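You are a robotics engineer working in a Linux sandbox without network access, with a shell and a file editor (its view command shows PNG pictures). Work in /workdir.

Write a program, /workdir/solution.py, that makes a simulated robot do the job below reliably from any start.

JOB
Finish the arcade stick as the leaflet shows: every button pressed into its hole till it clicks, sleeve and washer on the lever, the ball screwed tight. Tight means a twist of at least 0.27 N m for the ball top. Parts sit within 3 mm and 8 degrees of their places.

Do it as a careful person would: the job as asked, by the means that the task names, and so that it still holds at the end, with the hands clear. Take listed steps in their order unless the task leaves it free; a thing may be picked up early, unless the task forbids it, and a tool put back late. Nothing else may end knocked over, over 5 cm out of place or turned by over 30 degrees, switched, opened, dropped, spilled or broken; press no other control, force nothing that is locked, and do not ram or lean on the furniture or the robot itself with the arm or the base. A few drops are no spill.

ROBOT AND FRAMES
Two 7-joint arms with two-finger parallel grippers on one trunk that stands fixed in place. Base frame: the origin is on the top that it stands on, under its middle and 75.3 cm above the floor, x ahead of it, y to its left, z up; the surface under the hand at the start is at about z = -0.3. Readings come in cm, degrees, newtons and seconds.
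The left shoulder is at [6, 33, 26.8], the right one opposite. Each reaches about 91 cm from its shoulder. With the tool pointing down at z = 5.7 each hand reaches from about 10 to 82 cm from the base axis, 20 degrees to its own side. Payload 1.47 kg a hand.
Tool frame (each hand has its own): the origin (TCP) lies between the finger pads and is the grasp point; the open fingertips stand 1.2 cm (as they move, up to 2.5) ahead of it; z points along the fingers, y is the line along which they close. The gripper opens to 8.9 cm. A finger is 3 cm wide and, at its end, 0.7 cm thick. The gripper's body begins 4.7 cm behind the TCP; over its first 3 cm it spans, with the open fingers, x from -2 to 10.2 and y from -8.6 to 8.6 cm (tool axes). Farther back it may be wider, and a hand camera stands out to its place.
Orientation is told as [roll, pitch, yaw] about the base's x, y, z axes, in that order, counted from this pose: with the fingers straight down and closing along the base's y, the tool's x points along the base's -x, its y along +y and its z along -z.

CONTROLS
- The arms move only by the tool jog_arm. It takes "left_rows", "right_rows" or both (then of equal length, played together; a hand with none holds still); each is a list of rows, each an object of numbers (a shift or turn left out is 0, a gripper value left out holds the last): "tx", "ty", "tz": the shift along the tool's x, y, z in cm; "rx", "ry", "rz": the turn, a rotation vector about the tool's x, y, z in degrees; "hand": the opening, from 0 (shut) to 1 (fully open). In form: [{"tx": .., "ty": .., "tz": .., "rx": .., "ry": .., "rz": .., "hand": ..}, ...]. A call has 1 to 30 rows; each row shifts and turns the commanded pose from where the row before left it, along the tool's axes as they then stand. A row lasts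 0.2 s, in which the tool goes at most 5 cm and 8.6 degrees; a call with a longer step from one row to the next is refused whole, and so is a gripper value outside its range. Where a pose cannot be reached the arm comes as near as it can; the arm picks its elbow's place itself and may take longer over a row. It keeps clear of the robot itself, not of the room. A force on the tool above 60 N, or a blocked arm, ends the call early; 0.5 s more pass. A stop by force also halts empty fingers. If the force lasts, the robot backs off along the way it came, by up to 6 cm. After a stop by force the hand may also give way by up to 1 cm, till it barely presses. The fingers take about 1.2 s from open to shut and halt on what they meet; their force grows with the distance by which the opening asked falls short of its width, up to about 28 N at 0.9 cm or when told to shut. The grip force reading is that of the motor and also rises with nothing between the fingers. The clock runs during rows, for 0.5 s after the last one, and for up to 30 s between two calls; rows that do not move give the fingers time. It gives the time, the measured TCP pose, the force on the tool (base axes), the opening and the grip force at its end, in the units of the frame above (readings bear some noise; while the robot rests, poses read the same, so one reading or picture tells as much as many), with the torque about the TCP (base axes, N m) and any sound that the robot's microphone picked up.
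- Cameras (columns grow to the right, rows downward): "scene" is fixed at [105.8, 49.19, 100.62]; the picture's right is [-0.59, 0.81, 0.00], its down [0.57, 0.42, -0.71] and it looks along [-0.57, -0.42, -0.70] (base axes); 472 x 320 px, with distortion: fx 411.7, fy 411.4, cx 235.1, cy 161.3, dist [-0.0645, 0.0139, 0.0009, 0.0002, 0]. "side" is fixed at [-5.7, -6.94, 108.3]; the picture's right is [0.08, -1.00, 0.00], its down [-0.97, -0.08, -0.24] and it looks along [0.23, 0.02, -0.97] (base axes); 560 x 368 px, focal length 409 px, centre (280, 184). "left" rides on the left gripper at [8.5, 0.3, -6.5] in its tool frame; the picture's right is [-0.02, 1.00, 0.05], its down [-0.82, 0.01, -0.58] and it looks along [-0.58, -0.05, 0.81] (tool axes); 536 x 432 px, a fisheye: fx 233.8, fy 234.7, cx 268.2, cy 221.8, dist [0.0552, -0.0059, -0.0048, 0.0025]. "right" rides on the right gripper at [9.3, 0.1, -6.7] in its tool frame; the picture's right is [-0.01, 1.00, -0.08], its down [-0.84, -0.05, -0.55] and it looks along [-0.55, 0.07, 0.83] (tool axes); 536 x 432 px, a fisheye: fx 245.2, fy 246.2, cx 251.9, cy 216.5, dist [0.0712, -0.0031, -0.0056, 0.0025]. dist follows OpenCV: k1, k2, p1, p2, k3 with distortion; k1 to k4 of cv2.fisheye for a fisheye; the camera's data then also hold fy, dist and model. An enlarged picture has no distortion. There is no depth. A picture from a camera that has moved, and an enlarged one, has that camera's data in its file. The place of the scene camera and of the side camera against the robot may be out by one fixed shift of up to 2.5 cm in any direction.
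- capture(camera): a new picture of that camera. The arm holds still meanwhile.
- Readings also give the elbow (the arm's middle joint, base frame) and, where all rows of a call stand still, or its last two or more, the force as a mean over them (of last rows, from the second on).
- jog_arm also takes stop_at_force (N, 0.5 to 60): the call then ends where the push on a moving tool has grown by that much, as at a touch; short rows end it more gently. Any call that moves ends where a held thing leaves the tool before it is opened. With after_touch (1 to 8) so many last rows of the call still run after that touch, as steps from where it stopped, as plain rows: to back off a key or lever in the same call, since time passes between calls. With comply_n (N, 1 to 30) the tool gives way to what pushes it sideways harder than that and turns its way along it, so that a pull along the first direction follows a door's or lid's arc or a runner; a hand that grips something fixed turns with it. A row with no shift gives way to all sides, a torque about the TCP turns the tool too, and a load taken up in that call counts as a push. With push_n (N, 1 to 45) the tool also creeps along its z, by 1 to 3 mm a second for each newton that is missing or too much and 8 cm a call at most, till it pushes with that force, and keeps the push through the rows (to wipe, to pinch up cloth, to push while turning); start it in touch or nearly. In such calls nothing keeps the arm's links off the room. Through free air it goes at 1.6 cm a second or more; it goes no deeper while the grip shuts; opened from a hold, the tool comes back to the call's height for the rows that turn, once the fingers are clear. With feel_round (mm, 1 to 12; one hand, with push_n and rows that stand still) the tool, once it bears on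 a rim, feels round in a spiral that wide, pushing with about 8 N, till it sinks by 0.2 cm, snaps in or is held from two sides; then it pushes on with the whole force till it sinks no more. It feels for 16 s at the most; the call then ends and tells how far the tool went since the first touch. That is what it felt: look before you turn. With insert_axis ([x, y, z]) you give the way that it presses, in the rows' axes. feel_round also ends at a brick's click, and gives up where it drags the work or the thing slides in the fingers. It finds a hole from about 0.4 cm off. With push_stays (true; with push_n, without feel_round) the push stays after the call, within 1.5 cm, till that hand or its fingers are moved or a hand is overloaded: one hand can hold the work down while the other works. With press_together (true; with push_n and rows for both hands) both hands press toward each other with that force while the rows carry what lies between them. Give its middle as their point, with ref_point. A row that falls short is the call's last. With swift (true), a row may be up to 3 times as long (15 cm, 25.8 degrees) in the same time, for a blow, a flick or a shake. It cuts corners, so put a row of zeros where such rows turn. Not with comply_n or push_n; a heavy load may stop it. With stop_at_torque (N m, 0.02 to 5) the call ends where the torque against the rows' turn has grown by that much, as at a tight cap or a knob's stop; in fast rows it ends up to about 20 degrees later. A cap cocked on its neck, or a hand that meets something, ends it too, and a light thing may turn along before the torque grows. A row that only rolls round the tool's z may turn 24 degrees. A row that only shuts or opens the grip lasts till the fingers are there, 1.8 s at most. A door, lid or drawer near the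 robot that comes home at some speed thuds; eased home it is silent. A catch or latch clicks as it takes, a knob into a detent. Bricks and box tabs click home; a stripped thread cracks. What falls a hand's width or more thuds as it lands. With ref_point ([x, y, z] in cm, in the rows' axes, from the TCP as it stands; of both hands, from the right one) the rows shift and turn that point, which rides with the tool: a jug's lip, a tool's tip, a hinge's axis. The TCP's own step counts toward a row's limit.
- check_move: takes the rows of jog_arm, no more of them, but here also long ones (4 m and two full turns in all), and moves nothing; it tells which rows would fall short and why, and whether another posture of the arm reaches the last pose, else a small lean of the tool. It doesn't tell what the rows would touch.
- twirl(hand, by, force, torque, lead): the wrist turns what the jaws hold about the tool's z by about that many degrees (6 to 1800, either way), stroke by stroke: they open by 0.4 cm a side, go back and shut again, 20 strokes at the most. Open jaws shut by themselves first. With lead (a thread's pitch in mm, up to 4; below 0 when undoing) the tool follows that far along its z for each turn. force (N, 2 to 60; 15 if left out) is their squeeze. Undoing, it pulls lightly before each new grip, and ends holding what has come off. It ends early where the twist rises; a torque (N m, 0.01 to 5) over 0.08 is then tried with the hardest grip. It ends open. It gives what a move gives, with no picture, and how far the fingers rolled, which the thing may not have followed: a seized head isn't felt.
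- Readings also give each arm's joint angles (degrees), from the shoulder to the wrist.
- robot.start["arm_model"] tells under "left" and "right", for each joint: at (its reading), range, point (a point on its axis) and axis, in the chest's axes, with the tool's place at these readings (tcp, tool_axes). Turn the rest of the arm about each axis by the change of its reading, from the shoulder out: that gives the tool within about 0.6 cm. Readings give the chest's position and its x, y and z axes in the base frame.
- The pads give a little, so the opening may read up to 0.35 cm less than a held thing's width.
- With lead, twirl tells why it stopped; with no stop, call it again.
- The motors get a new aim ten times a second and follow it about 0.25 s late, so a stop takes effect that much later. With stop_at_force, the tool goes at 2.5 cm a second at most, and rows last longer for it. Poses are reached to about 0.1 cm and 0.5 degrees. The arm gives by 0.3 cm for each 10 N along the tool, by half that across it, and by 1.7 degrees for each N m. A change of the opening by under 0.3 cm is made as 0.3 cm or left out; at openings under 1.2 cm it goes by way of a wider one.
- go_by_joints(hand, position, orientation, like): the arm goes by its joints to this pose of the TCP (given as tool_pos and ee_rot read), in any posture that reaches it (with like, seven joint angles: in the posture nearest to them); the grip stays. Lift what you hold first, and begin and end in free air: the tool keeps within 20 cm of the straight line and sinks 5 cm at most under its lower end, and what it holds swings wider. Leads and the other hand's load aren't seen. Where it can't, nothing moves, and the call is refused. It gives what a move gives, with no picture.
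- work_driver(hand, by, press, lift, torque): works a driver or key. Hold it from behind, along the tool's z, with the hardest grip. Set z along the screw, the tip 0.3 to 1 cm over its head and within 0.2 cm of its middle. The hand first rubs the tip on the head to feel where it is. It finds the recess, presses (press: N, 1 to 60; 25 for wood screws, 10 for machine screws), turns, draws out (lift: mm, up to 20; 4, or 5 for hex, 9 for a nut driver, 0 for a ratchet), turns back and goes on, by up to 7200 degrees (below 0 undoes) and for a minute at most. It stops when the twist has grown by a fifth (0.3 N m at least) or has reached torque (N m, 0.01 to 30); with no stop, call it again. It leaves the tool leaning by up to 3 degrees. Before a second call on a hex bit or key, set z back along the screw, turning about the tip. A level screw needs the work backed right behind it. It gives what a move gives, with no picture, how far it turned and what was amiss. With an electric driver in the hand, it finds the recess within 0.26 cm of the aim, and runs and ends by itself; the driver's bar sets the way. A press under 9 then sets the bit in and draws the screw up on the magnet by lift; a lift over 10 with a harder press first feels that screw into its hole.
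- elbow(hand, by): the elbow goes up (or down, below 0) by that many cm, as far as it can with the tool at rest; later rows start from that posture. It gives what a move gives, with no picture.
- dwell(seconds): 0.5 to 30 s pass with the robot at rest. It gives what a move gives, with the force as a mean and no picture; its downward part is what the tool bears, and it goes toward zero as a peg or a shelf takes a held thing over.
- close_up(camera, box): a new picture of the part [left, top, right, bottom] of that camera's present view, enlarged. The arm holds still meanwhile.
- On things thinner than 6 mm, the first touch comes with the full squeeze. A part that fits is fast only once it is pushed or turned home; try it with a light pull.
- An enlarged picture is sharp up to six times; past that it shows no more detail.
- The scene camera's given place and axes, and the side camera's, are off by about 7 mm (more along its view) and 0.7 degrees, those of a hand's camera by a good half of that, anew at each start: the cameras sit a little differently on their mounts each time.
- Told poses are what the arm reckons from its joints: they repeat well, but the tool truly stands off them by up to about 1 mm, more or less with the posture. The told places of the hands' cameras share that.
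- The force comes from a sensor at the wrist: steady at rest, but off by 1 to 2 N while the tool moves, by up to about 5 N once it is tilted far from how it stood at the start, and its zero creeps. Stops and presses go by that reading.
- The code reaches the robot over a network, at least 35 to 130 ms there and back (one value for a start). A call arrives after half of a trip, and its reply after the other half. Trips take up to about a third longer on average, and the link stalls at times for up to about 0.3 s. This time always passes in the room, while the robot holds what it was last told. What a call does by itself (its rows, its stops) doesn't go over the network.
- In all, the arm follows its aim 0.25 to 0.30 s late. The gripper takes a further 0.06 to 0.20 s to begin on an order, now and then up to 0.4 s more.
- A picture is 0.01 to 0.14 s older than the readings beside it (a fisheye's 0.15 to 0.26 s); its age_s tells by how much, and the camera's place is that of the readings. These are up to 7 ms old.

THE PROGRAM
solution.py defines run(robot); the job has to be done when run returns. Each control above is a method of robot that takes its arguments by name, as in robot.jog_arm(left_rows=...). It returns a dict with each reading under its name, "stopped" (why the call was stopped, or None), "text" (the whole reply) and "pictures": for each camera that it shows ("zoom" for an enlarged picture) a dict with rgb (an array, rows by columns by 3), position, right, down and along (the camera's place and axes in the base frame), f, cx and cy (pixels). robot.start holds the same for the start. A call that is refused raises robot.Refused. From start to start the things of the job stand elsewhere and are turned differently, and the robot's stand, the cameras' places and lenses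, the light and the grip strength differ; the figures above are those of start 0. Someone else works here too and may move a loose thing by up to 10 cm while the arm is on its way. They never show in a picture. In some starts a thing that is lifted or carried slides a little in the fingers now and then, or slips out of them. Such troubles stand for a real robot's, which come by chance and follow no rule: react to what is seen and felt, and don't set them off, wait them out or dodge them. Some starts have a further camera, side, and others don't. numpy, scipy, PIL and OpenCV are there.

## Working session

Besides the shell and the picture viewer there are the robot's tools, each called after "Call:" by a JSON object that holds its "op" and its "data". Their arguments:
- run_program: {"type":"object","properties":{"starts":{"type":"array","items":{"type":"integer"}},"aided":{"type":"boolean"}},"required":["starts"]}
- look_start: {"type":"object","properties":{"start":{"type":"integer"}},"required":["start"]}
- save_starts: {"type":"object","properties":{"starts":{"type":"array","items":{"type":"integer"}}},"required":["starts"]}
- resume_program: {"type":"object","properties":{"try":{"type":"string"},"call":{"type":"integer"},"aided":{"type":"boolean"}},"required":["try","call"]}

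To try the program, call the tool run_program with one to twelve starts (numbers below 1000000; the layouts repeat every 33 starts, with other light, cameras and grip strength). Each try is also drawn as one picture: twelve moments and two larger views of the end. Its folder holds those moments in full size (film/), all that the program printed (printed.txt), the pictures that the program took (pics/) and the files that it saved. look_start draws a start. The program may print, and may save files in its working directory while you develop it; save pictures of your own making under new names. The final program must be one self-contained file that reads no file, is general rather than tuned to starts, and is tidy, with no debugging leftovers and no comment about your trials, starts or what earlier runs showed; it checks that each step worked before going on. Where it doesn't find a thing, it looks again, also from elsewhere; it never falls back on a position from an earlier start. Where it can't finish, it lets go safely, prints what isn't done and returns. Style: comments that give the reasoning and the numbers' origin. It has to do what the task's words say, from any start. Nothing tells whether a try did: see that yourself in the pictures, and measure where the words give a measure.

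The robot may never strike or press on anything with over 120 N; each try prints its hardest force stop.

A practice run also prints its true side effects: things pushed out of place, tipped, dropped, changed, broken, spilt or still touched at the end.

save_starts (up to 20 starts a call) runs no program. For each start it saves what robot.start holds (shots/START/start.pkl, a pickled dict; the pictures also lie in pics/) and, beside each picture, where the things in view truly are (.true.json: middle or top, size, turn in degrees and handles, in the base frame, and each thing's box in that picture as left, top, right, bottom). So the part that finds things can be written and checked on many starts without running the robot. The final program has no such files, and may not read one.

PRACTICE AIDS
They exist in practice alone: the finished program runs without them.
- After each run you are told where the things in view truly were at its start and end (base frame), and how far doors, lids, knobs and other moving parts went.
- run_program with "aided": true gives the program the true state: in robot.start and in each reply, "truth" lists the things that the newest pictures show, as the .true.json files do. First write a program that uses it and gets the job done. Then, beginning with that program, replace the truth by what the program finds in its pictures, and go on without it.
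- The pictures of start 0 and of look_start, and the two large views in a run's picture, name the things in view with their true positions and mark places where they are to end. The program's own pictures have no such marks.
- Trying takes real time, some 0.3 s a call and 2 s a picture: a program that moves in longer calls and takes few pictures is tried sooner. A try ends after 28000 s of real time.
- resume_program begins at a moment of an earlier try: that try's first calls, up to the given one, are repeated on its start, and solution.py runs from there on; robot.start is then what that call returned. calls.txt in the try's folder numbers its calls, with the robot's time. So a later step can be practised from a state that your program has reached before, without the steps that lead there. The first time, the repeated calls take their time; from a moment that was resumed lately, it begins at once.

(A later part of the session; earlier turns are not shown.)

```bash
cd /workdir/dev; cat src/g_parts.py src/h_room.py
```

```text
# ------------------------------------------------------------------------------------ the parts


class Shape:
    """A kind of part.  All are round: profile is (radius, height) from the foot to the top.

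    rings are edges within the silhouette: (radius, height, brighter side as for find_edges).
    waist is the height of its widest place, where the fingers take it.
    """

    def __init__(self, name, scale, profile, rings, waist):
        self.name, self.kind = name, name.split()[-1]
        self.two_way = len(profile) == 2  # a plain tube may go on with either end up
        self.radii, heights = np.transpose(profile) * scale
        self.radius, self.height = self.radii.max(), heights[-1]
        self.heights = heights - self.height / 2
        self.waist = waist * scale - self.height / 2
        self.rings = [(r * scale, h * scale - self.height / 2, side) for r, h, side in rings]

    def depth(self, axis):
        """How far the lowest point lies under the middle."""
        cos = axis[..., 2, None]
        return np.max(self.radii * np.sqrt(np.abs(1 - cos * cos)) - self.heights * cos, axis=-1)

    def contains(self, points):
        bound = np.interp(points[..., 2], self.heights, self.radii, left=0, right=0)
        return norm(points[..., :2]) < bound - 0.004

    @functools.lru_cache(maxsize=4096)
    def outline(self, slant, distance):
        """Points, tangents and brighter sides, seen from slant degrees off the axis towards x."""
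        eye, spacing = distance * turn([0, slant, 0]) @ UP, self.radius / 15 + 0.06
        hoops = [(r, h, 0) for r, h in zip(self.radii, self.heights)] + self.rings
        pieces = [(circle(h * 1.002 * UP, r, int(np.pi * r / spacing + 2) * 2), side)
                  for r, h, side in hoops]
        for (r0, h0), (r1, h1) in itertools.pairwise(zip(self.radii, self.heights)):
            # Between two hoops, the silhouette is the line where the sight grazes the cone.
            cos = (r0 + (eye[2] - h0) * (r1 - r0) / (h1 - h0)) / max(eye[0], 1e-6)
            for sign in (1, -1) if abs(cos) < 1 else ():
                spoke, count = heading(sign * np.degrees(np.arccos(cos))), np.hypot(r1 - r0, h1 - h0) / spacing
                a, b = r0 * spoke + h0 * UP, r1 * spoke + h1 * UP
                points = np.linspace(a, b, 2 * round(count) + 1)[1::2]
                pieces.append(((points, np.broadcast_to(unit(b - a), points.shape)), 0))
        points, tangents, brighter = join((*piece, np.full(len(piece[0]), side)) for piece, side in pieces)
        sight, steps = unit(eye - points), np.arange(-3.625, 3.7, 0.05)
        inside = self.contains(points[:, None] + steps[:, None] * sight[:, None])
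        shown = ~np.any(inside & ((steps > 0.1) | (brighter[:, None] == 0)), axis=1)
        outward = np.where(brighter[:, None] == 0, points, across(points, UP))
        tangents = tangents * np.sign(dot(np.cross(tangents, sight), outward))[:, None]
        return points[shown], tangents[shown], brighter[shown]

    def outline_from(self, sight, axis):
        """The outline round the part's middle, as an eye that far off sees it."""
        slant = round(float(angle(sight, axis)))
        points, tangents, brighter = self.outline(slant, 1.5 ** round(np.log(norm(sight)) / np.log(1.5)))
        frame = axes_from(axis, np.cross(axis, sight) + 1e-9)
        return points @ frame.T, tangents @ frame.T, brighter


FLANGE_HEIGHT = 1.84  # from a button's foot to the underside of its flange
BALL_RADIUS, BALL_CENTRE = 1.665, 1.515  # the centre's height over the flat that has the thread
# The tilt of a part on its side: a button rests on its flange and foot, the washer on some edge.
LYING = {'button': 84, 'sleeve': 90, 'washer': 20, 'ball': 57}


def kit_shapes(scale):
    def button(name, body, flange, cap):
        profile = [(body - 0.08, 0), (body, 0.15), (body, FLANGE_HEIGHT - 0.01),
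                   (flange, FLANGE_HEIGHT), (flange, 1.98), (flange - 0.06, 2.05), (cap, 2.06),
                   (cap, 2.35), (cap - 0.18, 2.49), (cap / 2, 2.53), (0.1, 2.55)]
        return Shape(name, scale, profile, [(cap + 0.04, 2.065, 1)], 1.92)

    def tube(name, outer, inner, height, brighter):
        rings = [(inner, 0, brighter), (inner, height, brighter)]
        return Shape(name, scale, [(outer, 0), (outer, height)], rings, height / 2)

    globe = [(BALL_RADIUS * sin, BALL_CENTRE - BALL_RADIUS * cos)
             for cos, sin, _ in heading(np.linspace(24.5, 176, 15))]
    shapes = [button('small button', 1.10, 1.275, 0.89), button('large button', 1.38, 1.56, 1.17),
              tube('sleeve', 0.61, 0.455, 2.24, 1), tube('washer', 1.79, 0.65, 0.15, -1),
              Shape('ball', scale, globe, [], BALL_CENTRE)]
    return {shape.name: shape for shape in shapes}


class Part:
    """A part's middle and the way that its top points."""

    def __init__(self, shape, middle, axis=UP, colour=None):
        self.shape, self.middle, self.axis, self.colour = shape, middle, axis, colour
        self.score = 0.0

    def out_of(self, position, axes):
        """The part in the outer frame, if it is posed in a frame that has this pose."""
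        return Part(self.shape, position + axes @ self.middle, axes @ self.axis, self.colour)

    def into(self, position, axes):
        return self.out_of(-position @ axes, axes.T)

    @property
    def tilt(self):
        return angle(self.axis, UP)

    @property
    def foot(self):
        return self.middle - self.shape.height / 2 * self.axis

    def solids(self):
        """Drums round the lower four fifths and round the rest, which may be narrower."""
        shape = self.shape
        top = shape.radii[shape.heights > 0.31 * shape.height].max()
        return [Drum(self.middle - 0.095 * shape.height * self.axis, self.axis, shape.radius, 0.81 * shape.height),
                Drum(self.middle, self.axis, top, shape.height)]

    def seen_colour(self, views):
        spots = [self.middle + 0.6 * self.shape.outline_from(view.eye - self.middle, self.axis)[0] for view in views]
        return hue(views, spots)

    def find_thread(self, views):
        """Turns a ball's axis to its dark threaded hole, if that shows; True if so."""
        ways = directions(np.arange(0, 150, 3), 3)
        frames, centre = axes_along(ways), self.middle + self.shape.waist * self.axis
        # The hole is 10 degrees in radius; one ring of samples lies inside it and one outside.
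        rings = [centre + self.shape.radius * rotate(frames[:, None], unit(circle(UP, r, 8)[0])) for r in (0.09, 0.3)]
        total = facing = 0
        for view in views:
            inside, outside = (view.colours(ring).max(axis=-1) for ring in rings)
            weight = (angle(ways, view.eye - centre) < 62) & view.shows(rings[1]).all(axis=1)
            total += weight * (1 - (inside.mean(axis=1) + 5) / (outside.min(axis=1) + 5))
            facing += weight
        darkness = total / (facing + 0.3)
        _log('thread', darkness.max(), ways[darkness.argmax()])  #dev
        if darkness.max() > 0.25:
            self.axis = -unit(np.maximum(darkness - 0.7 * darkness.max(), 0) @ ways)
            self.middle = centre - self.shape.waist * self.axis
        return darkness.max() > 0.25

    def fit(self, views, reaches, doubts=(0.5, 0.5, 0.5, 15, 15), axes=np.eye(3), floor=-np.inf):
        """Fits the pose to the views.  The score is the share of the outline that lies on edges.

        doubts tell how far it may be off along the three axes, and turned about their x and y.
        What lies under the height floor is hidden.
        """
        drift, sideways = np.zeros(5), axes_from(self.axis, axes[:, 1] + 1e-6)[:, :2]
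        if self.shape.kind == 'ball':  # its outline hardly tells its axis
            doubts = [*doubts[:3], 0.01, 0.01]
        for reach in reaches:
            equations = []
            for index, view in enumerate(views):
                spokes, tangents, brighter = self.shape.outline_from(view.eye - self.middle, self.axis)
                points = self.middle + spokes
                normals, offsets, weights = find_edges(view, points, tangents, reach, brighter)
                rows = np.hstack([normals @ axes, np.radians(np.cross(spokes, normals)) @ sideways])
                shown = view.shows(points) & (points[:, 2] > floor)
                equations.append((rows, offsets, weights * shown, shown, np.full(len(rows), index)))
            rows, offsets, weights, shown, source = join(equations)
            step = solve(rows, offsets, weights, reach / 3, doubts, drift)
            drift += step
            self.middle = self.middle + axes @ step[:3]
            self.axis = turn(sideways @ step[3:]) @ self.axis
        # Each view's place is off by up to a mm or two, so each may shift the outline a little.
        shares = []
        for own in (source == index for index in range(len(views))):
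            left = (offsets - rows @ step)[own]
            left -= rows[own, :3] @ solve(rows[own, :3], left, weights[own], 0.05, [0.05] * 3)
            shares.append(np.sum(weights[own] / (1 + (left / 0.04) ** 4)) / max(shown[own].sum(), 20))
        self.score = np.mean(np.sort(shares)[len(shares) // 4:])  # a quarter may be hidden
        return self.score


class Seat:
    """Where one part belongs.

    Heights are those of the part's foot over the panel: at mouth it meets the seat, at home it
    ends, and at any of releases, best first, it is in far enough to be let go.
    """
    HEIGHTS = {'button': (0, -FLANGE_HEIGHT, (-0.7, -0.5)),
               'sleeve': (LEVER_HEIGHT, 0, (0.3, 1.2, 2.2)),
               'washer': (LEVER_HEIGHT, 0, (1.0, 1.7)),
               'ball': (LEVER_HEIGHT, 2.27, (2.7,))}

    def __init__(self, name, case, shape, place, colour=None):
        self.name, self.case, self.shape, self.place, self.colour = name, case, shape, place, colour
        self.mouth, self.home, self.releases = self.HEIGHTS[shape.kind]

    def pose(self, height):
        return Part(self.shape, self.case.at(self.place + height * UP) + self.shape.height / 2 * UP)

    def takes(self, hold):
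        """Whether the part can be fitted in this hold.  The ball has to turn about the tool's z."""
        lean = 180 - hold.tilt
        if self.shape.kind == 'ball':
            return lean < 5 and abs(hold.middle[0]) < 0.25
        return lean < 33 or self.shape.kind != 'button'


def edge_field(view, plane):
    """The edges on a plane: the direction, doubled so that sides don't matter, and 0 to 1 for size."""
    slope = gradient(view.colours(plane) @ OPPONENT.astype(np.float32))
    pixels = min(norm(plane[0, 1] - plane[0, 0]) * view.detail(plane.mean(axis=(0, 1))), 2)
    doubled = np.sum(slope * slope, axis=-1)
    return doubled / (np.abs(doubled) + (1.6 * view.grain * pixels) ** 2) * view.shows(plane)


def round_spots(views, middle, half, heights):
    """Places that have edges all round them in every view, best first, and their scores.

    Coloured parts score over 100, white ones 80, the sleeve 20 to 60.
    """
    step = 0.15
    offsets = grid(0, np.eye(3), (2.1, 2.1), step) @ (1, 1j, 0)
    places = np.array([grid(np.append(middle[:2], z), np.eye(3), half, 2 * step) for z in heights])
    total, seen = np.zeros(places.shape[:3] + (2,)), np.zeros(places.shape[:3] + (1,))
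    level = np.mean(heights)
    for view in views:
        row, column = np.nonzero(view.shows(places[len(heights) // 2, ::4, ::4]))
        if len(row) < 9:
            continue
        window = np.s_[:, 4 * row.min():4 * row.max() + 2, 4 * column.min():4 * column.max() + 2]
        low, high = places[window][0, 0, 0, :2], places[window][0, -1, -1, :2]
        plane = grid(np.append((low + high) / 2, level), np.eye(3), (high - low) / 2 + 2.5, step)
        field, answers = edge_field(view, plane), []
        for inner, outer in ((0.4, 1.2), (1.1, 1.9)):
            # Round a part the edges face its middle.  A straight edge does so in part, but unlike
            # them it has a mean direction, which is taken off.
            ring = ((np.abs(offsets) > inner) & (np.abs(offsets) < outer)) / (np.abs(offsets) + step)
            facing = fftconvolve(field, ring * np.exp(-2j * np.angle(offsets)), 'same').real
            answers.append(facing - 0.5 * np.abs(fftconvolve(field, ring, 'same')))
        rays = places[window] - view.eye
        onto = view.eye + rays * (level - view.eye[2]) / rays[..., 2:]
        shown = view.shows(places[window])[..., None]
        total[window] += shown * sample(np.dstack(answers), (onto - plane[0, 0])[..., :2] / step)
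        seen[window] += shown
    score = np.max(total / (seen + 0.5), axis=-1)
    best = score.max(axis=0)
    row, column = np.nonzero((best == ndimage.maximum_filter(best, 7)) & (best > 10))
    order = np.argsort(-best[row, column])
    return places[score.argmax(axis=0)[row, column], row, column][order], best[row, column][order]


def directions(tilts, apart):
    """Unit vectors at these tilts from the vertical, about so many degrees apart."""
    rings = [(tilt, max(round(360 * np.sin(tilt) / apart), 1)) for tilt in np.radians(tilts)]
    return np.vstack([circle(np.cos(tilt) * UP, np.sin(tilt), count)[0] for tilt, count in rings])


class Spot:
    """The edges round one place in several views, to try poses of parts against."""
    STEP, HALF = 0.08, 56  # in cm and in pixels: room for the largest part at the farthest shift

    def __init__(self, views, place):
        self.views, self.place = views, place
        self.frames = [axes_along(place - view.eye) for view in views]
        planes = [grid(place, frame, [self.STEP * self.HALF] * 2, self.STEP) for frame in self.frames]
        self.fields = [blur(edge_field(*pair), 1.2).astype(np.complex64).ravel() for pair in zip(views, planes)]

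    def guesses(self, parts, shifts, count):
        """The best of these parts, each moved by the shift that suits it best."""
        scores, stride = np.zeros((len(parts), len(shifts))), (1, 2 * self.HALF + 1)
        for view, frame, field in zip(self.views, self.frames, self.fields):
            moves = np.round(shifts @ frame[:, :2] / self.STEP + self.HALF).astype(int) @ stride
            for score, part in zip(scores, parts):
                spokes, tangents, _ = part.shape.outline_from(view.eye - self.place, part.axis)
                seen = (part.middle + spokes - view.eye) @ frame
                pixels = seen[:, :2] / seen[:, 2:] * norm(view.eye - self.place) / self.STEP
                wanted = -np.exp(-2j * np.angle(tangents @ frame @ (1, 1j, 0))).astype(np.complex64)
                found = field.take(moves[:, None] + np.round(pixels).astype(int) @ stride, mode='clip')
                score += (found @ wanted).real / len(pixels)
        return [parts[i].out_of(shifts[scores[i].argmax()], np.eye(3))
                for i in np.argsort(-scores.max(axis=1))[:count]]
# ------------------------------------------------------------------------------------ free space

HEADROOM = 29  # the leaflet, 27 high, is the tallest thing on the bench


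class Box:
    def __init__(self, middle, axes, half):
        self.middle, self.axes, self.half = np.array(middle), axes, np.array(half)

    def distance(self, points):
        over = np.abs((points - self.middle) @ self.axes) - self.half
        return norm(np.maximum(over, 0)) + np.minimum(over.max(axis=-1), 0)


class Drum:
    def __init__(self, middle, axis, radius, height):
        self.middle, self.axis, self.half = np.array(middle), axis, np.array([radius, height / 2])

    def distance(self, points):
        offset = points - self.middle
        along = offset @ self.axis
        out = np.sqrt(np.maximum(np.einsum('...i,...i', offset, offset) - along * along, 0))
        a, b = out - self.half[0], np.abs(along) - self.half[1]
        return np.hypot(np.maximum(a, 0), np.maximum(b, 0)) + np.minimum(np.maximum(a, b), 0)


class Room:
    """What stands in the arms' way, and ways round it."""

    def __init__(self, arms):
        self.arms = arms
        self.table = 0.0
        # The robot's own stand: a pole between the arms and a plate under each.
        self.fixtures = [Drum((-3, 0, 50), UP, 3.5, 100), Drum((2, 0, 4), UP, 7, 10)]
        self.fixtures += [Box(arm.shoulder * (1, 1, 0) - UP, np.eye(3), (8.3, 8.3, 1)) for arm in arms]
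        self.things = []   # whatever has solids(): the mat, the case, the leaflet and the parts
        self.clutter = None  # points on everything else, once the bench has been seen
        self.random = np.random.default_rng(0)

    def distance(self, points, skip=(), floor=True):
        """How far the points are from the nearest thing; exact up to 10 cm."""
        nearest = points[..., 2] - self.table if floor else np.full(points.shape[:-1], 10.0)
        low, high = points.reshape(-1, 3).min(axis=0), points.reshape(-1, 3).max(axis=0)
        solids = [s for thing in self.things if thing not in skip for s in thing.solids()]
        for solid in self.fixtures + solids:
            if norm(solid.middle - np.clip(solid.middle, low, high)) < norm(solid.half) + 10:
                nearest = np.minimum(nearest, solid.distance(points))
        if self.clutter is not None:
            nearest = np.minimum(nearest, self.clutter.query(points, distance_upper_bound=10)[0])
        return nearest

    def gaps(self, arm, joints, hand, skip=()):
        """For each posture: the gap of each ball of the hand, and the least gap of the arm.

        Things in skip are left out, and an arm in it counts as parked.
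        """
        position, axes = arm.forward(joints)
        links = arm.arm_balls(joints)
        middles = np.concatenate([position[:, None] + rotate(axes[:, None], hand[:, :3]), links], 1)
        radii, count = np.append(hand[:, 3], ARM_BALLS[:, 4]), len(hand)
        gaps = np.full(middles.shape[:2], 10.0)
        for some in (slice(count), slice(count + COLUMN, None)):
            gaps[:, some] = self.distance(middles[:, some], skip) - radii[some]
        if self.clutter is None:
            gaps[:, :count] = np.minimum(gaps, middles[..., 2] - radii - HEADROOM)[:, :count]
        # The robot stops short of itself, so 1.5 cm more is kept from its own parts.
        link = np.append(np.full(count, 7), ARM_BALLS[:, 0])
        others = [(link >= 3, ball[:3], ball[3]) for other in self.arms if other is not arm
                  for ball in other.balls(other in skip) if ball[3] > 1.35]
        own = [(link >= max(ball[0] + 3, 5), links[:, i, None], ball[4])
               for i, ball in enumerate(ARM_BALLS) if ball[0] <= 4]
        for some, middle, radius in others + own:
            apart = norm(middles[:, some] - middle) - radii[some] - radius - 1.5
            gaps[:, some] = np.minimum(gaps[:, some], apart)
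        # The robot picks the elbow's place itself, so the arm's links are given 1 cm of doubt.
        return gaps[:, :count], gaps[:, count:].min(axis=1) - 1

    def gap(self, arm, joints):
        """The least gap of the arm, the hand and its load in each posture of a way."""
        hand = arm.hand_balls(arm.opening)
        if arm.hold:
            shape = arm.hold.shape
            hand = np.vstack([hand, [*arm.hold.middle, np.hypot(shape.radii, shape.heights).max()]])
        of_hand, of_arm = self.gaps(arm, joints, hand)
        # Someone may have moved a part, so the table counts as 2.5 cm higher everywhere.
        position, axes = arm.forward(joints)
        over = position[:, 2:] + axes[:, 2] @ hand[:, :3].T - hand[:, 3] - self.table - 2.5
        return np.minimum(np.minimum(of_hand, over).min(axis=1), of_arm)

    def free_shoulders(self, leaflet):
        """Lets each joint 1 turn as far as it can without the housing meeting the leaflet."""
        for arm in self.arms:
            firsts = np.arange(-120, 121, 2.0)
            balls = arm.arm_balls(firsts[:, None] * np.eye(7)[0])[:, COLUMN - 3:COLUMN]
            gaps = (leaflet.solids()[0].distance(balls) - ARM_BALLS[COLUMN - 3:COLUMN, 4]).min(axis=1)
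            # Where it can't get past, it stays 1 cm away.
            barred, now = firsts[(gaps < 1) & (gaps.min() < -0.3)], arm.joints[0]
            arm.sweep = firsts[[0, -1]]
            if len(barred) and now > firsts[gaps.argmin()]:
                arm.sweep[0] = barred.max()
            elif len(barred):
                arm.sweep[1] = barred.min()
            _log('sweep', arm.name, now, arm.sweep, gaps.min(), firsts[gaps.argmin()])  #dev

    def waypoints(self, arm, start, goal):
        """Postures to go by: over both ends and between them, and some scattered round those."""
        position, axes = arm.forward(np.linspace(start, goal, 5))
        rises = np.array([3, 7, 13, 21, 31])[:, None, None] * UP
        position = (position + rises).reshape(-1, 3)
        axes = np.tile(axes, (len(rises), 1, 1))
        level = axes_from(-UP, axes[..., 1])
        scatter = self.random.normal(0, (8, 8, 2), (2,) + position.shape)
        joints, slack = arm.inverse(np.vstack([position, *(position + scatter)]),
                                    np.vstack([axes, axes, level]))
        joints = joints[slack > 8]
        return joints[self.gap(arm, joints) > 1] if len(joints) else joints

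    def route(self, arm, goal):
        """The postures to pass, each straight in the joints from the last, or None."""
        start = arm.joints
        ends = np.array([start, goal])
        end_places, end_gaps = arm.forward(ends)[0], self.gap(arm, ends)

        def free(a, b):
            joints = np.linspace(a, b, int(np.max(np.abs(b - a) / (2, 2, 3, 2, 4, 4, 7))) + 2)
            # 2 cm is kept from everything, except that the ends may lie in tighter spots.
            away = norm(arm.forward(joints)[0][:, None] - end_places)
            wanted = np.minimum((end_gaps - 0.2 + 0.15 * away).min(axis=1), 2)
            return np.all(self.gap(arm, joints) >= wanted)

        if free(start, goal):
            return [goal]
        nodes = np.vstack([ends, self.waypoints(arm, start, goal)])
        cost = np.abs((nodes[:, None] - nodes) * (1, 1, 1, 1, 1, 1, 0.5)).max(axis=2) + 15
        if arm.hold:  # what is carried low has no far way to fall
            height = arm.forward(nodes)[0][:, 2] - self.table
            cost *= np.maximum(height[:, None] + height, 1)
        cost[0, 1] = cost[1, 0] = 0
        checked = set()
        while True:  # take the cheapest path, strike out its first blocked leg, and try again
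            towards = dijkstra(cost, indices=1, return_predecessors=True)[1]
            if towards[0] < 0:
                return None
            path = [0]
            while path[-1] != 1:
                a, b = path[-1], towards[path[-1]]
                if (a, b) not in checked and not free(nodes[a], nodes[b]):
                    cost[a, b] = cost[b, a] = 0
                    break
                checked.add((a, b))
                path.append(b)
            else:
                return list(nodes[path[1:]])

    def travel(self, arm, goal):
        """Takes the arm to a posture, by its joints or along rows."""
        route = self.route(arm, goal) or self.route(arm, goal)
        if route is None:
            raise Trouble(f'no free way for the {arm.name} arm')
        poses, start = [], arm.joints
        # Rows are gentler with a load, but in them joint 1 may stray by 25 degrees.
        by_rows = arm.hold and np.abs(np.vstack([start, *route])[:, :1] - arm.sweep).min() > 25
        for posture in route:
            far = np.abs(posture - start).max() > 12
            if poses or by_rows or not (far and arm.swing(posture)):
                position, axes = arm.forward(np.linspace(start, posture, 50))
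                length = norm(np.diff(position, axis=0)).max() / ROW_SHIFT
                twist = norm(turn_vector(axes[:-1].transpose(0, 2, 1) @ axes[1:])).max() / ROW_TURN
                steps = np.linspace(start, posture, int(50 * max(length, twist)) + 2)[1:]
                poses += zip(*arm.forward(steps))
            start = posture
        arm.follow(poses or [arm.forward(goal)])

    def make_way(self, arm=None):
        """Parks the arms, all but the given one."""
        for other in self.arms:
            if other is not arm and norm(other.position - other.forward(other.parked)[0]) > 2:
                self.travel(other, other.parked)
```

```bash
cd /workdir/dev; cat src/i_survey.py src/j_plan.py
```

```text
# ------------------------------------------------------------------------------------ looking

KIT = {'small button': 4, 'large button': 8, 'sleeve': 1, 'washer': 1, 'ball': 1}
# Where each hand's camera stands to see its half of the bench.  Places count from the case, away
# from the robot and to the hand's side: (eye, what it looks at, heading of the picture's width).
# Calibration needs the differing headings and leans.
STATIONS = [((-16, 6), (-6, 2), 0), ((-12, 22), (-3, 12), 90), ((0, 31), (0, 21), 270),
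            ((20, 25), (17, 23), 180), ((21, 7), (10, 3), 180)]
GOOD_FIT = 0.5  # rightly posed outlines score 0.6 to 0.9, wrong ones under 0.45


class Bench:
    """What is known of the bench, and the looking that finds it out."""

    def __init__(self, robot):
        readings = dict(robot.start)
        self.robot = robot
        self.arms = [Arm(robot, name, readings) for name in ('left', 'right')]
        self.room, self.case = Room(self.arms), Case()
        self.mat = self.leaflet = self.shapes = self.colours = None

    @property
    def parts(self):
        return [thing for thing in self.room.things if isinstance(thing, Part)]

    def look(self, arm, place=None, radius=None):
        """A picture from where the hand is: whole, or enlarged round a place."""
        picture = None
        if place is not None:
            camera = Camera(arm)
            rim = circle(0, radius, 12)[0]
            pixels = camera.project(place + np.vstack([rim, 2.5 * unit(rim) @ camera.rows]))
            low, high = np.clip([pixels.min(axis=0), pixels.max(axis=0)], 0, camera.size).astype(int)
            if min(high - low) > 12:
                box = [*low.tolist(), *high.tolist()]
                picture = self.robot.close_up(camera=arm.name, box=box)['pictures']['zoom']
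        if picture is None:
            picture = self.robot.capture(camera=arm.name)['pictures'][arm.name]
        return View(arm, picture, np.vstack([each.balls() for each in self.arms]))

    def stand(self, arm, eye, target, width=None, shift=np.zeros(3)):
        """Brings the camera to eye, or as near as it can, looking at target; False if it can't.

        The picture's width gets the given heading, and there is room for a shift from there.
        """
        self.room.make_way(arm)
        out, headings = across(eye - arm.shoulder, UP), np.arange(0, 360, 15.0)
        for give in range(0, 26, 5):
            place = eye + unit(out) * (np.clip(norm(out), 22 + give, 76 - give) - norm(out))
            place[2] = max(eye[2], min(eye[2] + give, 47))
            axes = axes_from(target - place, heading(headings)) @ axes_from(arm.gaze, heading(90)).T
            position, free = place - axes @ arm.eye, True
            for end in (position + shift, position):
                joints, slack = arm.inverse(end, axes)
                free = free & (slack > 12) & (self.room.gap(arm, joints) > 2)
            if width is None:
                effort = np.abs(joints - arm.joints).max(axis=1)
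            else:
                effort = angle(heading(headings), heading(width))
            if free.any():
                self.room.travel(arm, joints[free][effort[free].argmin()])
                return True
        return False

    def tiles(self, arm, middles):
        """Enlarged pictures of those patches of the table that the camera sees steeply."""
        camera = Camera(arm)
        mask = camera.open_pixels(arm.balls())
        return [self.look(arm, middle, 13.5) for middle in middles
                if angle(camera.eye - middle, UP) < 39 and sample(mask, camera.project(middle)) > 0]

    def nearest_arm(self, place):
        return min(self.arms, key=lambda arm: abs(norm(across(place - arm.shoulder, UP)) - 40))

    def find_case(self, first=()):
        """Looks down from high up, from one place after another, till the case shows."""
        for x, y in (*first, (45, 0), (45, 25), (45, -25), (65, 0), (25, 0), (25, 55), (25, -55)):
            below = np.array([x, y, 0.0])
            arm = self.nearest_arm(below)
            if self.stand(arm, below + 55 * UP, below):
                view = self.look(arm)
                if self.case.search([view], view.eye, (50, 50)):
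                    return arm
        raise Trouble('the case is not in sight')

    def glance(self):
        """Looks for the leaflet from where the hands get with their shoulders still."""
        for play, x, ahead in ((0, 40, -20), (0, 25, 25), (20, 45, -10), (40, 45, 10)):
            eye, pairs = np.array([x, 0, 58.0]), []
            for arm in self.arms:
                arm.sweep = arm.sweep + (-play, play)
            for arm in sorted(self.arms, key=lambda arm: abs(arm.joints[0] - 45)):
                shifts = 6 * np.array([heading(-45.0 * arm.side), heading(45.0 * arm.side)])
                if not pairs and self.stand(arm, eye, eye + (ahead, 0, -48), 90, shifts[0]):
                    views, first = [self.look(arm)], arm.position
                    for shift in shifts:
                        arm.glide(first + shift)
                        views.append(self.look(arm))
                    pairs = list(itertools.combinations(views, 2))
            with contextlib.suppress(Trouble):
                return Leaflet(standing_points(pairs, 0), 0, self.room.random)
        raise Trouble('the leaflet is not in sight')

    def tour(self, twist):
        """Takes both cameras round the stations; returns stereo pairs and enlarged views."""
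        middle = self.case.middle * (1, 1, 0)
        outward = angle_about(UP, heading(0), middle) + twist
        frame = turn(outward * UP)[:, :2]
        middles = [middle + frame @ (a, b) for a in (-20, 0, 20) for b in (-33, -11, 11, 33)]
        pairs, views = [], []
        for arm in self.arms:
            for count, (eye, target, width) in enumerate(STATIONS):
                eye, target = (middle + frame @ np.multiply(p, (1, arm.side)) for p in (eye, target))
                shift = 8 * heading(outward + 45 + 90 * count)
                if self.stand(arm, eye - shift / 2 + 48 * UP, target, outward + width, shift):
                    first = self.look(arm)
                    if first.shows(self.case.at(HOLES)).mean() > 0.7:
                        views.append(self.look(arm, self.case.middle, 14.5))
                    arm.glide(arm.position + shift)
                    pairs.append((first, self.look(arm)))
                    views += self.tiles(arm, middles)
        return pairs, views

    def survey(self):
        """Finds the case, the mat, the leaflet and the parts, and calibrates the cameras."""
        for arm in self.arms:
            arm.glide(np.append(arm.position[:2], max(arm.position[2], HEADROOM + 11)))
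            if arm.opening < FULL_OPENING - 1:
                arm.set_opening(FULL_OPENING)
        self.room.free_shoulders(self.glance())
        for twist in (0, 45, 90):  # a further tour is turned, to see the bench from elsewhere
            try:
                self.find_case()
                return self.understand(*self.tour(twist))
            except Trouble as trouble:
                _log('TROUBLE', trouble)  #dev
                last = trouble
        raise last

    def understand(self, pairs, views):
        room, case = self.room, self.case
        of_case = [view for view in views if view.shows(case.at(HOLES)).mean() > 0.5]
        if len({view.arm for view in of_case}) < 2:
            raise Trouble('the case did not show to both cameras')
        score = case.fit(of_case, (1.2, 1, 0.6, 0.3, 0.15, 0.1), (2, 2, 1, 5, 0.05), self.arms)
        _log('calibrated', len(of_case), score, case.middle, case.scale, *[a.lens_fix for a in self.arms])  #dev
        if score < GOOD_FIT:
            raise Trouble('the views of the case do not agree')
        wide = [view for pair in pairs for view in pair]
        for view in wide + views:
            view.correct(view.arm.lens_fix)
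        room.table = case.foot - MAT_THICKNESS * case.scale
        cloud = standing_points(pairs, room.table)
        self.mat, self.leaflet = Mat(wide + views, case), Leaflet(cloud, room.table, room.random)
        self.colours = self.leaflet.read_colours(views)
        self.shapes, self.far_views = kit_shapes(case.scale), of_case
        room.free_shoulders(self.leaflet)
        room.things, room.clutter = [self.mat, case, self.leaflet], None
        wanted = [self.shapes[name] for name, count in KIT.items() for _ in range(count)]
        found, pegs = self.find_parts(views, case.middle, 52, wanted)
        room.things += found
        # Matching spreads a thing's points up to 1.5 cm round it.  What is left is clutter, and
        # is taken to be solid right down to the table.
        cloud = np.vstack([cloud[room.distance(cloud) > 1.7], pegs])
        columns = [cloud - drop * UP for drop in np.arange(0, HEADROOM, 1.5)]
        room.clutter = cKDTree(np.vstack([c[c[:, 2] > room.table] for c in columns]))

    def views_of(self, views, place):
        """Up to eight of the sharpest views that have a free sight of the place."""
        def in_sight(view):
            line = place + np.arange(2, 30)[:, None] * unit(view.eye - place)
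            return all(thing.solids()[0].distance(line).min() > 0.3 for thing in (self.case, self.leaflet))

        views = [view for view in views if view.shows(circle(place, 1.5, 8)[0]).mean() > 0.7 and in_sight(view)]
        return sorted(views, key=lambda view: -view.detail(place))[:8]

    def levels(self, place):
        """The heights that something at this place may rest on."""
        on_case, on_mat = self.case.inset(place), self.mat.inset(place)
        return ([self.case.middle[2]] * bool(on_case > -1) + [self.room.table] * bool(on_mat < 1 > on_case)
                + [self.case.foot] * bool(on_mat > -1.5 and on_case < 1))

    def settle(self, part):
        """Puts a part that is nearly upright, or nearly on a level, exactly so."""
        if part.shape.two_way and part.tilt > 90:
            part.axis = -part.axis
        if part.tilt < 7:
            part.axis = UP
        for level in self.levels(part.middle):
            if abs(level + part.shape.depth(part.axis) - part.middle[2]) < 0.35:
                part.middle = np.append(part.middle[:2], level + part.shape.depth(part.axis))

    def best_pose(self, spot, shape, effort):
        """The best-fitting pose of a shape at a spot: upright, at effort 1 lying, at 2 any."""
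        levels = self.levels(spot.place)
        if shape.kind == 'washer' or effort == 2:  # the washer comes on a peg; others may lean on things
            levels = [*levels, *(max(levels) + np.array([0.55, 1.15]))]
        if effort == 0 or shape.kind == 'ball':
            axes = directions([0], 10)
        elif effort == 1:
            axes = directions([LYING[shape.kind]], 10)
        else:
            axes = directions(np.arange(0, 91 if shape.two_way else 181, 15), 15)
        parts = [Part(shape, spot.place + shape.depth(axis) * UP, axis) for axis in axes]
        shifts = [grid((level - spot.place[2]) * UP, np.eye(3), (1, 1), 0.2) for level in levels]
        guesses = spot.guesses(parts, np.reshape(shifts, (-1, 3)), 1 + 2 * effort)
        return max(guesses, key=lambda part: part.fit(spot.views, (0.3, 0.2, 0.15)))

    def find_parts(self, views, middle, half, wanted):
        """Looks for parts of the wanted shapes, away from the parts that are known.

        Returns them, and the tops of the other small things on the mat, which are its pegs.
        """
        def clear_of(parts, place):
            return all(norm(across(place - part.middle, UP)) > part.shape.radius + 0.5 for part in parts)

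        spots, rises = [], np.array([0.6, 1.3, 2.0, 2.8])
        for level, on_case in ((self.room.table, False), (self.case.middle[2] - 0.5, True)):
            area = (self.case.middle, (15, 15)) if on_case else (middle, (half, half))
            spots += [(score, place) for place, score in zip(*round_spots(views, *area, level + rises))
                      if (self.case.inset(place) > 0) == on_case and clear_of(self.parts, place)
                      and self.leaflet.solids()[0].distance(place) > 0.2]
        spots = [(score, place, self.views_of(views, place)) for score, place in sorted(spots, key=lambda s: -s[0])[:110]]
        spots = [(score, Spot(seen, place)) for score, place, seen in spots if len(seen) > 1]
        found, wanted = [], list(wanted)
        for effort in range(3):
            fits = []
            for shape in dict.fromkeys(wanted):
                # Only the sleeve is faint enough to be among the weak spots.
                chosen = [spot for _, spot in spots if clear_of(found, spot.place)]
                chosen = chosen[:(100, 100, 25)[effort] if shape.kind == 'sleeve' else (50, 30, 20)[effort]]
                fits += [(self.best_pose(spot, shape, effort), spot) for spot in chosen]
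            for part, spot in sorted(fits, key=lambda fit: -fit[0].score):
                apart = all(norm(part.middle - other.middle) > 1.5 for other in found + self.case.fitted + self.parts)
                if part.score > GOOD_FIT and part.shape in wanted and apart:
                    part.colour = part.seen_colour(spot.views)
                    if part.shape.kind == 'ball':
                        part.find_thread(spot.views)
                    self.settle(part)
                    found.append(part)
                    wanted.remove(part.shape)
                    _log('found', effort, part.shape.name, part.middle, part.tilt, part.score, part.colour)  #dev
                elif part.score > 0.36 and apart: _log('   not', effort, part.shape.name, part.middle, part.tilt, part.score)  #dev
        pegs = [np.append(spot.place[:2], self.case.foot + 1.3) for score, spot in spots
                if score > 20 and self.mat.inset(spot.place) > 1.5 and self.case.inset(spot.place) < -1.5
                and all(norm(spot.place - part.middle) > part.shape.radius + 1.3 for part in found)]
        return found, np.reshape(pegs, (-1, 3))

    def search(self, shape, near):
        """Looks for a part that isn't where it was thought: close by, then farther out."""
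        near = np.append(near[:2], self.room.table)
        for half, twist in ((15, 0), (32, 60)):
            arm, views = self.nearest_arm(near), []
            middles = [near] if half < 20 else grid(near, np.eye(3), (20, 20), 20).reshape(-1, 3)
            for way in heading(twist + np.array([0, 120, 240])):
                if self.stand(arm, near + 12 * way + (20 + half) * UP, near):
                    views += self.tiles(arm, middles)
            found = self.find_parts(views, near, half, [shape])[0]
            self.room.things += found
            if found:
                return

    def take_stock(self, wanted, twist):
        """Finds the case and all loose parts afresh."""
        self.find_case()
        views = self.tour(twist)[1]
        self.case.fit([view for view in views if view.shows(self.case.at(HOLES)).mean() > 0.5],
                      (1, 0.6, 0.3, 0.15), (2, 2, 0.05, 5, 1e-6))
        self.room.things = [self.mat, self.case, self.leaflet]
        self.room.things += self.find_parts(views, self.case.middle, 52, wanted)[0]

    def recalibrate(self, views, panel):
        """Refines the cameras' mounts by near views of the case and its panel's felt height."""
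        rise = panel - self.case.middle[2]
        for thing in self.room.things:
            thing.middle = thing.middle + rise * UP
        self.room.table += rise
        score = self.case.fit(self.far_views + views, (0.6, 0.3, 0.15, 0.1), (1, 1, 1e-4, 2, 0.02), self.arms)
        _log('recalibrated', rise, score, self.case.middle, 100 * self.case.scale, *[a.lens_fix for a in self.arms])  #dev
# ------------------------------------------------------------------------------------ grips
# A hold is a part's pose in the tool's frame.  The fingers close square to the part's axis, so
# holds differ only in the lean about the closing line and in where on the pads the part lies.

HOVER = 5.0  # the hand comes down and leaves by this much, which clears the lever's top
# How far behind the fingertips a part's waist may lie, best first.  A deep hold is the safer, but
# the fingertips have to stay over the table, and over the buttons next to a hole.
DEPTHS = {'button': (0.8, 0.45), 'sleeve': (0.4, 0.0), 'washer': (0.55, 0.3), 'ball': (0.9, 0.55)}

Aim = collections.namedtuple('Aim', 'cost arm hold target position axes way joints opening')
Aim.__doc__ = """A pose of the tool that has a hold at a target.  joints are those HOVER back along way."""


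def lean_cost(degrees):
    return degrees / 12 + (degrees / 27) ** 2


def holds(shape):
    """All holds of a shape, each with a cost for lying off the best place on the pads."""
    for lean in np.arange(-180, 180, 7.5):
        axis = turn([0, lean, 0]) @ -UP
        for (rank, depth), aside in itertools.product(enumerate(DEPTHS[shape.kind]), (0, 0.7, -0.7)):
            waist = np.array([aside, 0, fingertip(2 * shape.radius) - depth])
            if depth > 0 or abs(axis[2]) > 0.6:  # level with the tips, half of it must reach inside
                yield rank + 2 * abs(aside), Part(shape, waist - shape.waist * axis, axis)


class Planner:
    """Chooses the arm, the hold and the tool's poses that take a part where it has to go."""

    def __init__(self, bench):
        self.bench, self.room = bench, bench.room

    def aims(self, arm, hold, target, moving=None):
        """The free poses of the tool, round the target's axis, that have the hold there."""
        spins = heading(np.arange(0, 360, 10.0)) @ axes_from(target.axis, UP + 1e-6 * heading(0)).T
        axes = axes_from(target.axis, spins) @ axes_from(hold.axis, heading(90)).T
        position, way = target.middle - axes @ hold.middle, unit(across(UP, spins))
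        lean = angle(axes[..., 2], -UP)
        axes, position, way, lean = (a[(lean < 95) & (way[:, 2] > 0.7)] for a in (axes, position, way, lean))
        if not len(axes):
            return []
        joints, slack = arm.inverse(position + np.array([0, 1.5, HOVER])[:, None, None] * way, axes)
        slack = np.where(np.ptp(joints, axis=0).max(axis=1) < 40, slack.min(axis=0), -1)
        cost, found = lean_cost(lean) + np.maximum(25 - slack, 0) / 8, []
        # The fingers stand 0.6 cm off each side, or half of that where there is no more room.
        left = np.flatnonzero(slack > 6)
        for extra, opening in enumerate(2 * hold.shape.radius + np.array([1.2, 0.6]) if hold.shape else [0]):
            if not len(left):
                break
            of_hand, of_arm = self.room.gaps(arm, joints[:, left].reshape(-1, 7), arm.hand_balls(opening),
                                             (moving, *self.room.arms))
            fingers, body = (gaps.reshape(3, len(left), -1).min(axis=(0, 2))
                             for gaps in (of_hand[:, :FINGERS], np.c_[of_hand[:, FINGERS:], of_arm]))
            tight = extra + 5 * np.maximum(0.5 - fingers, 0) + 2 * np.maximum(2 - body, 0)
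            free = (fingers > 0.12) & (body > 0.4)
            found += [Aim(cost[i] + more, arm, hold, target, position[i], axes[i], way[i], joints[2, i], opening)
                      for i, more in zip(left[free], tight[free])]
            left = left[(fingers < 0.35) & (fingers > -0.2) & (body > 0.1)]
        return found

    def picks(self, arm, hold, part, moving):
        ends = [part, Part(part.shape, part.middle, -part.axis)][:1 + part.shape.two_way]
        return [aim for end in ends for aim in self.aims(arm, hold, end, moving)]

    def places(self, arm, hold, goal, moving=None):
        """The aims that bring a hold to a goal, which is a seat or a pose to rest in."""
        if isinstance(goal, Part):
            return self.aims(arm, hold, goal, moving)
        for rank, height in enumerate(goal.releases if goal.takes(hold) else ()):
            aims = self.aims(arm, hold, goal.pose(height), moving)
            if aims:  # with the camera over the case, it sees most of the panel
                inward = self.bench.case.middle - goal.pose(0).foot
                return [aim._replace(cost=aim.cost + 1.5 * rank + angle(aim.axes[:, 0], inward) / 70)
                        for aim in aims]
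        return []

    def presses(self, arm, point, leans):
        """The aims that have the shut fingertips 0.5 cm over a point.

        They lean about the tool's x, which keeps the tips' edge level.
        """
        tips = [Part(None, fingertip(0) * UP, turn([lean, 0, 0]) @ -UP) for lean in leans]
        return [aim for tip in tips for aim in self.aims(arm, tip, Part(None, point + 0.5 * UP))]

    @staticmethod
    def nearest(aims):
        """The cheapest aim, counting the way there, or None."""
        return min(aims, key=lambda aim: aim.cost + np.abs(aim.joints - aim.arm.joints).max() / 90, default=None)

    def rests(self, shape, tilt, moving=None):
        """Poses in which a part can be put down, at the freest spots of the mat."""
        mat, case = self.bench.mat, self.bench.case
        spots = grid(np.append(mat.middle[:2], case.foot), mat.axes, mat.half - 4, 1).reshape(-1, 3)
        free = self.room.distance(spots + 2 * UP, (moving, mat), floor=False)
        reach = np.array([norm(across(spots - arm.shoulder, UP)) for arm in self.room.arms])
        # Each arm works best from 30 to 60 cm out; spots are sought for each, and for both.
        strain = np.maximum(np.abs(reach - 45) - 15, 0) / 3
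        merits = np.minimum(free, 8) + np.minimum(mat.inset(spots), 8) / 2 - [strain.max(axis=0), *strain]
        merits[:, free < shape.radius + 1.5] = -np.inf
        for merit in [*merits] * 2:
            if np.isfinite(merit.max()):
                spot = spots[merit.argmax()]
                merits[:, norm(spots - spot) < 7] = -np.inf
                for axis in directions([tilt], 45):
                    yield Part(shape, spot + shape.depth(axis) * UP, axis)

    def transfer(self, part, goal, moving, picks):
        """The pick of the cheapest way to take a part to a goal in one hold, or None."""
        tilts = np.array([part.tilt, getattr(goal, 'tilt', 0)])
        best, least = None, np.inf
        bounds = [(cost + lean_cost(np.abs(180 - hold.tilt - tilts)).sum(), cost, hold)
                  for cost, hold in self.holds(part.shape) if np.abs(180 - hold.tilt - tilts).max() < 95]
        for bound, cost, hold in sorted(bounds, key=lambda item: item[0]):
            if bound > least - 1.5:  # what little is left to gain isn't worth the search
                break
            for arm in self.room.arms:
                ends = picks(arm, hold) and self.places(arm, hold, goal, moving)
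                for pick in ends and picks(arm, hold):
                    total = cost + pick.cost + np.abs(pick.joints - arm.joints).max() / 180
                    total += min(end.cost + np.abs(end.joints - pick.joints).max() / 120 for end in ends)
                    if total < least:
                        best, least = pick, total
        return best

    holds = staticmethod(functools.cache(lambda shape: list(holds(shape))))

    def plan(self, part, seat, moving, stops=2):
        """The first pick on a part's way to its seat, and where that takes it; or None.

        A part that lies badly, or out of reach of the arms that reach the seat, is put down on the
        way: upright if that can be done, else first on its side.
        """
        picks = functools.cache(lambda arm, hold: self.picks(arm, hold, part, moving))
        pick = self.transfer(part, seat, moving, picks)
        if pick:
            return pick, seat
        for more, tilt in enumerate((0, LYING[part.shape.kind])[:stops]):
            for rest in self.rests(part.shape, tilt, moving):
                pick = self.transfer(part, rest, moving, picks)
                if pick and self.plan(rest, seat, moving, more):
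                    return pick, rest
        return None
```

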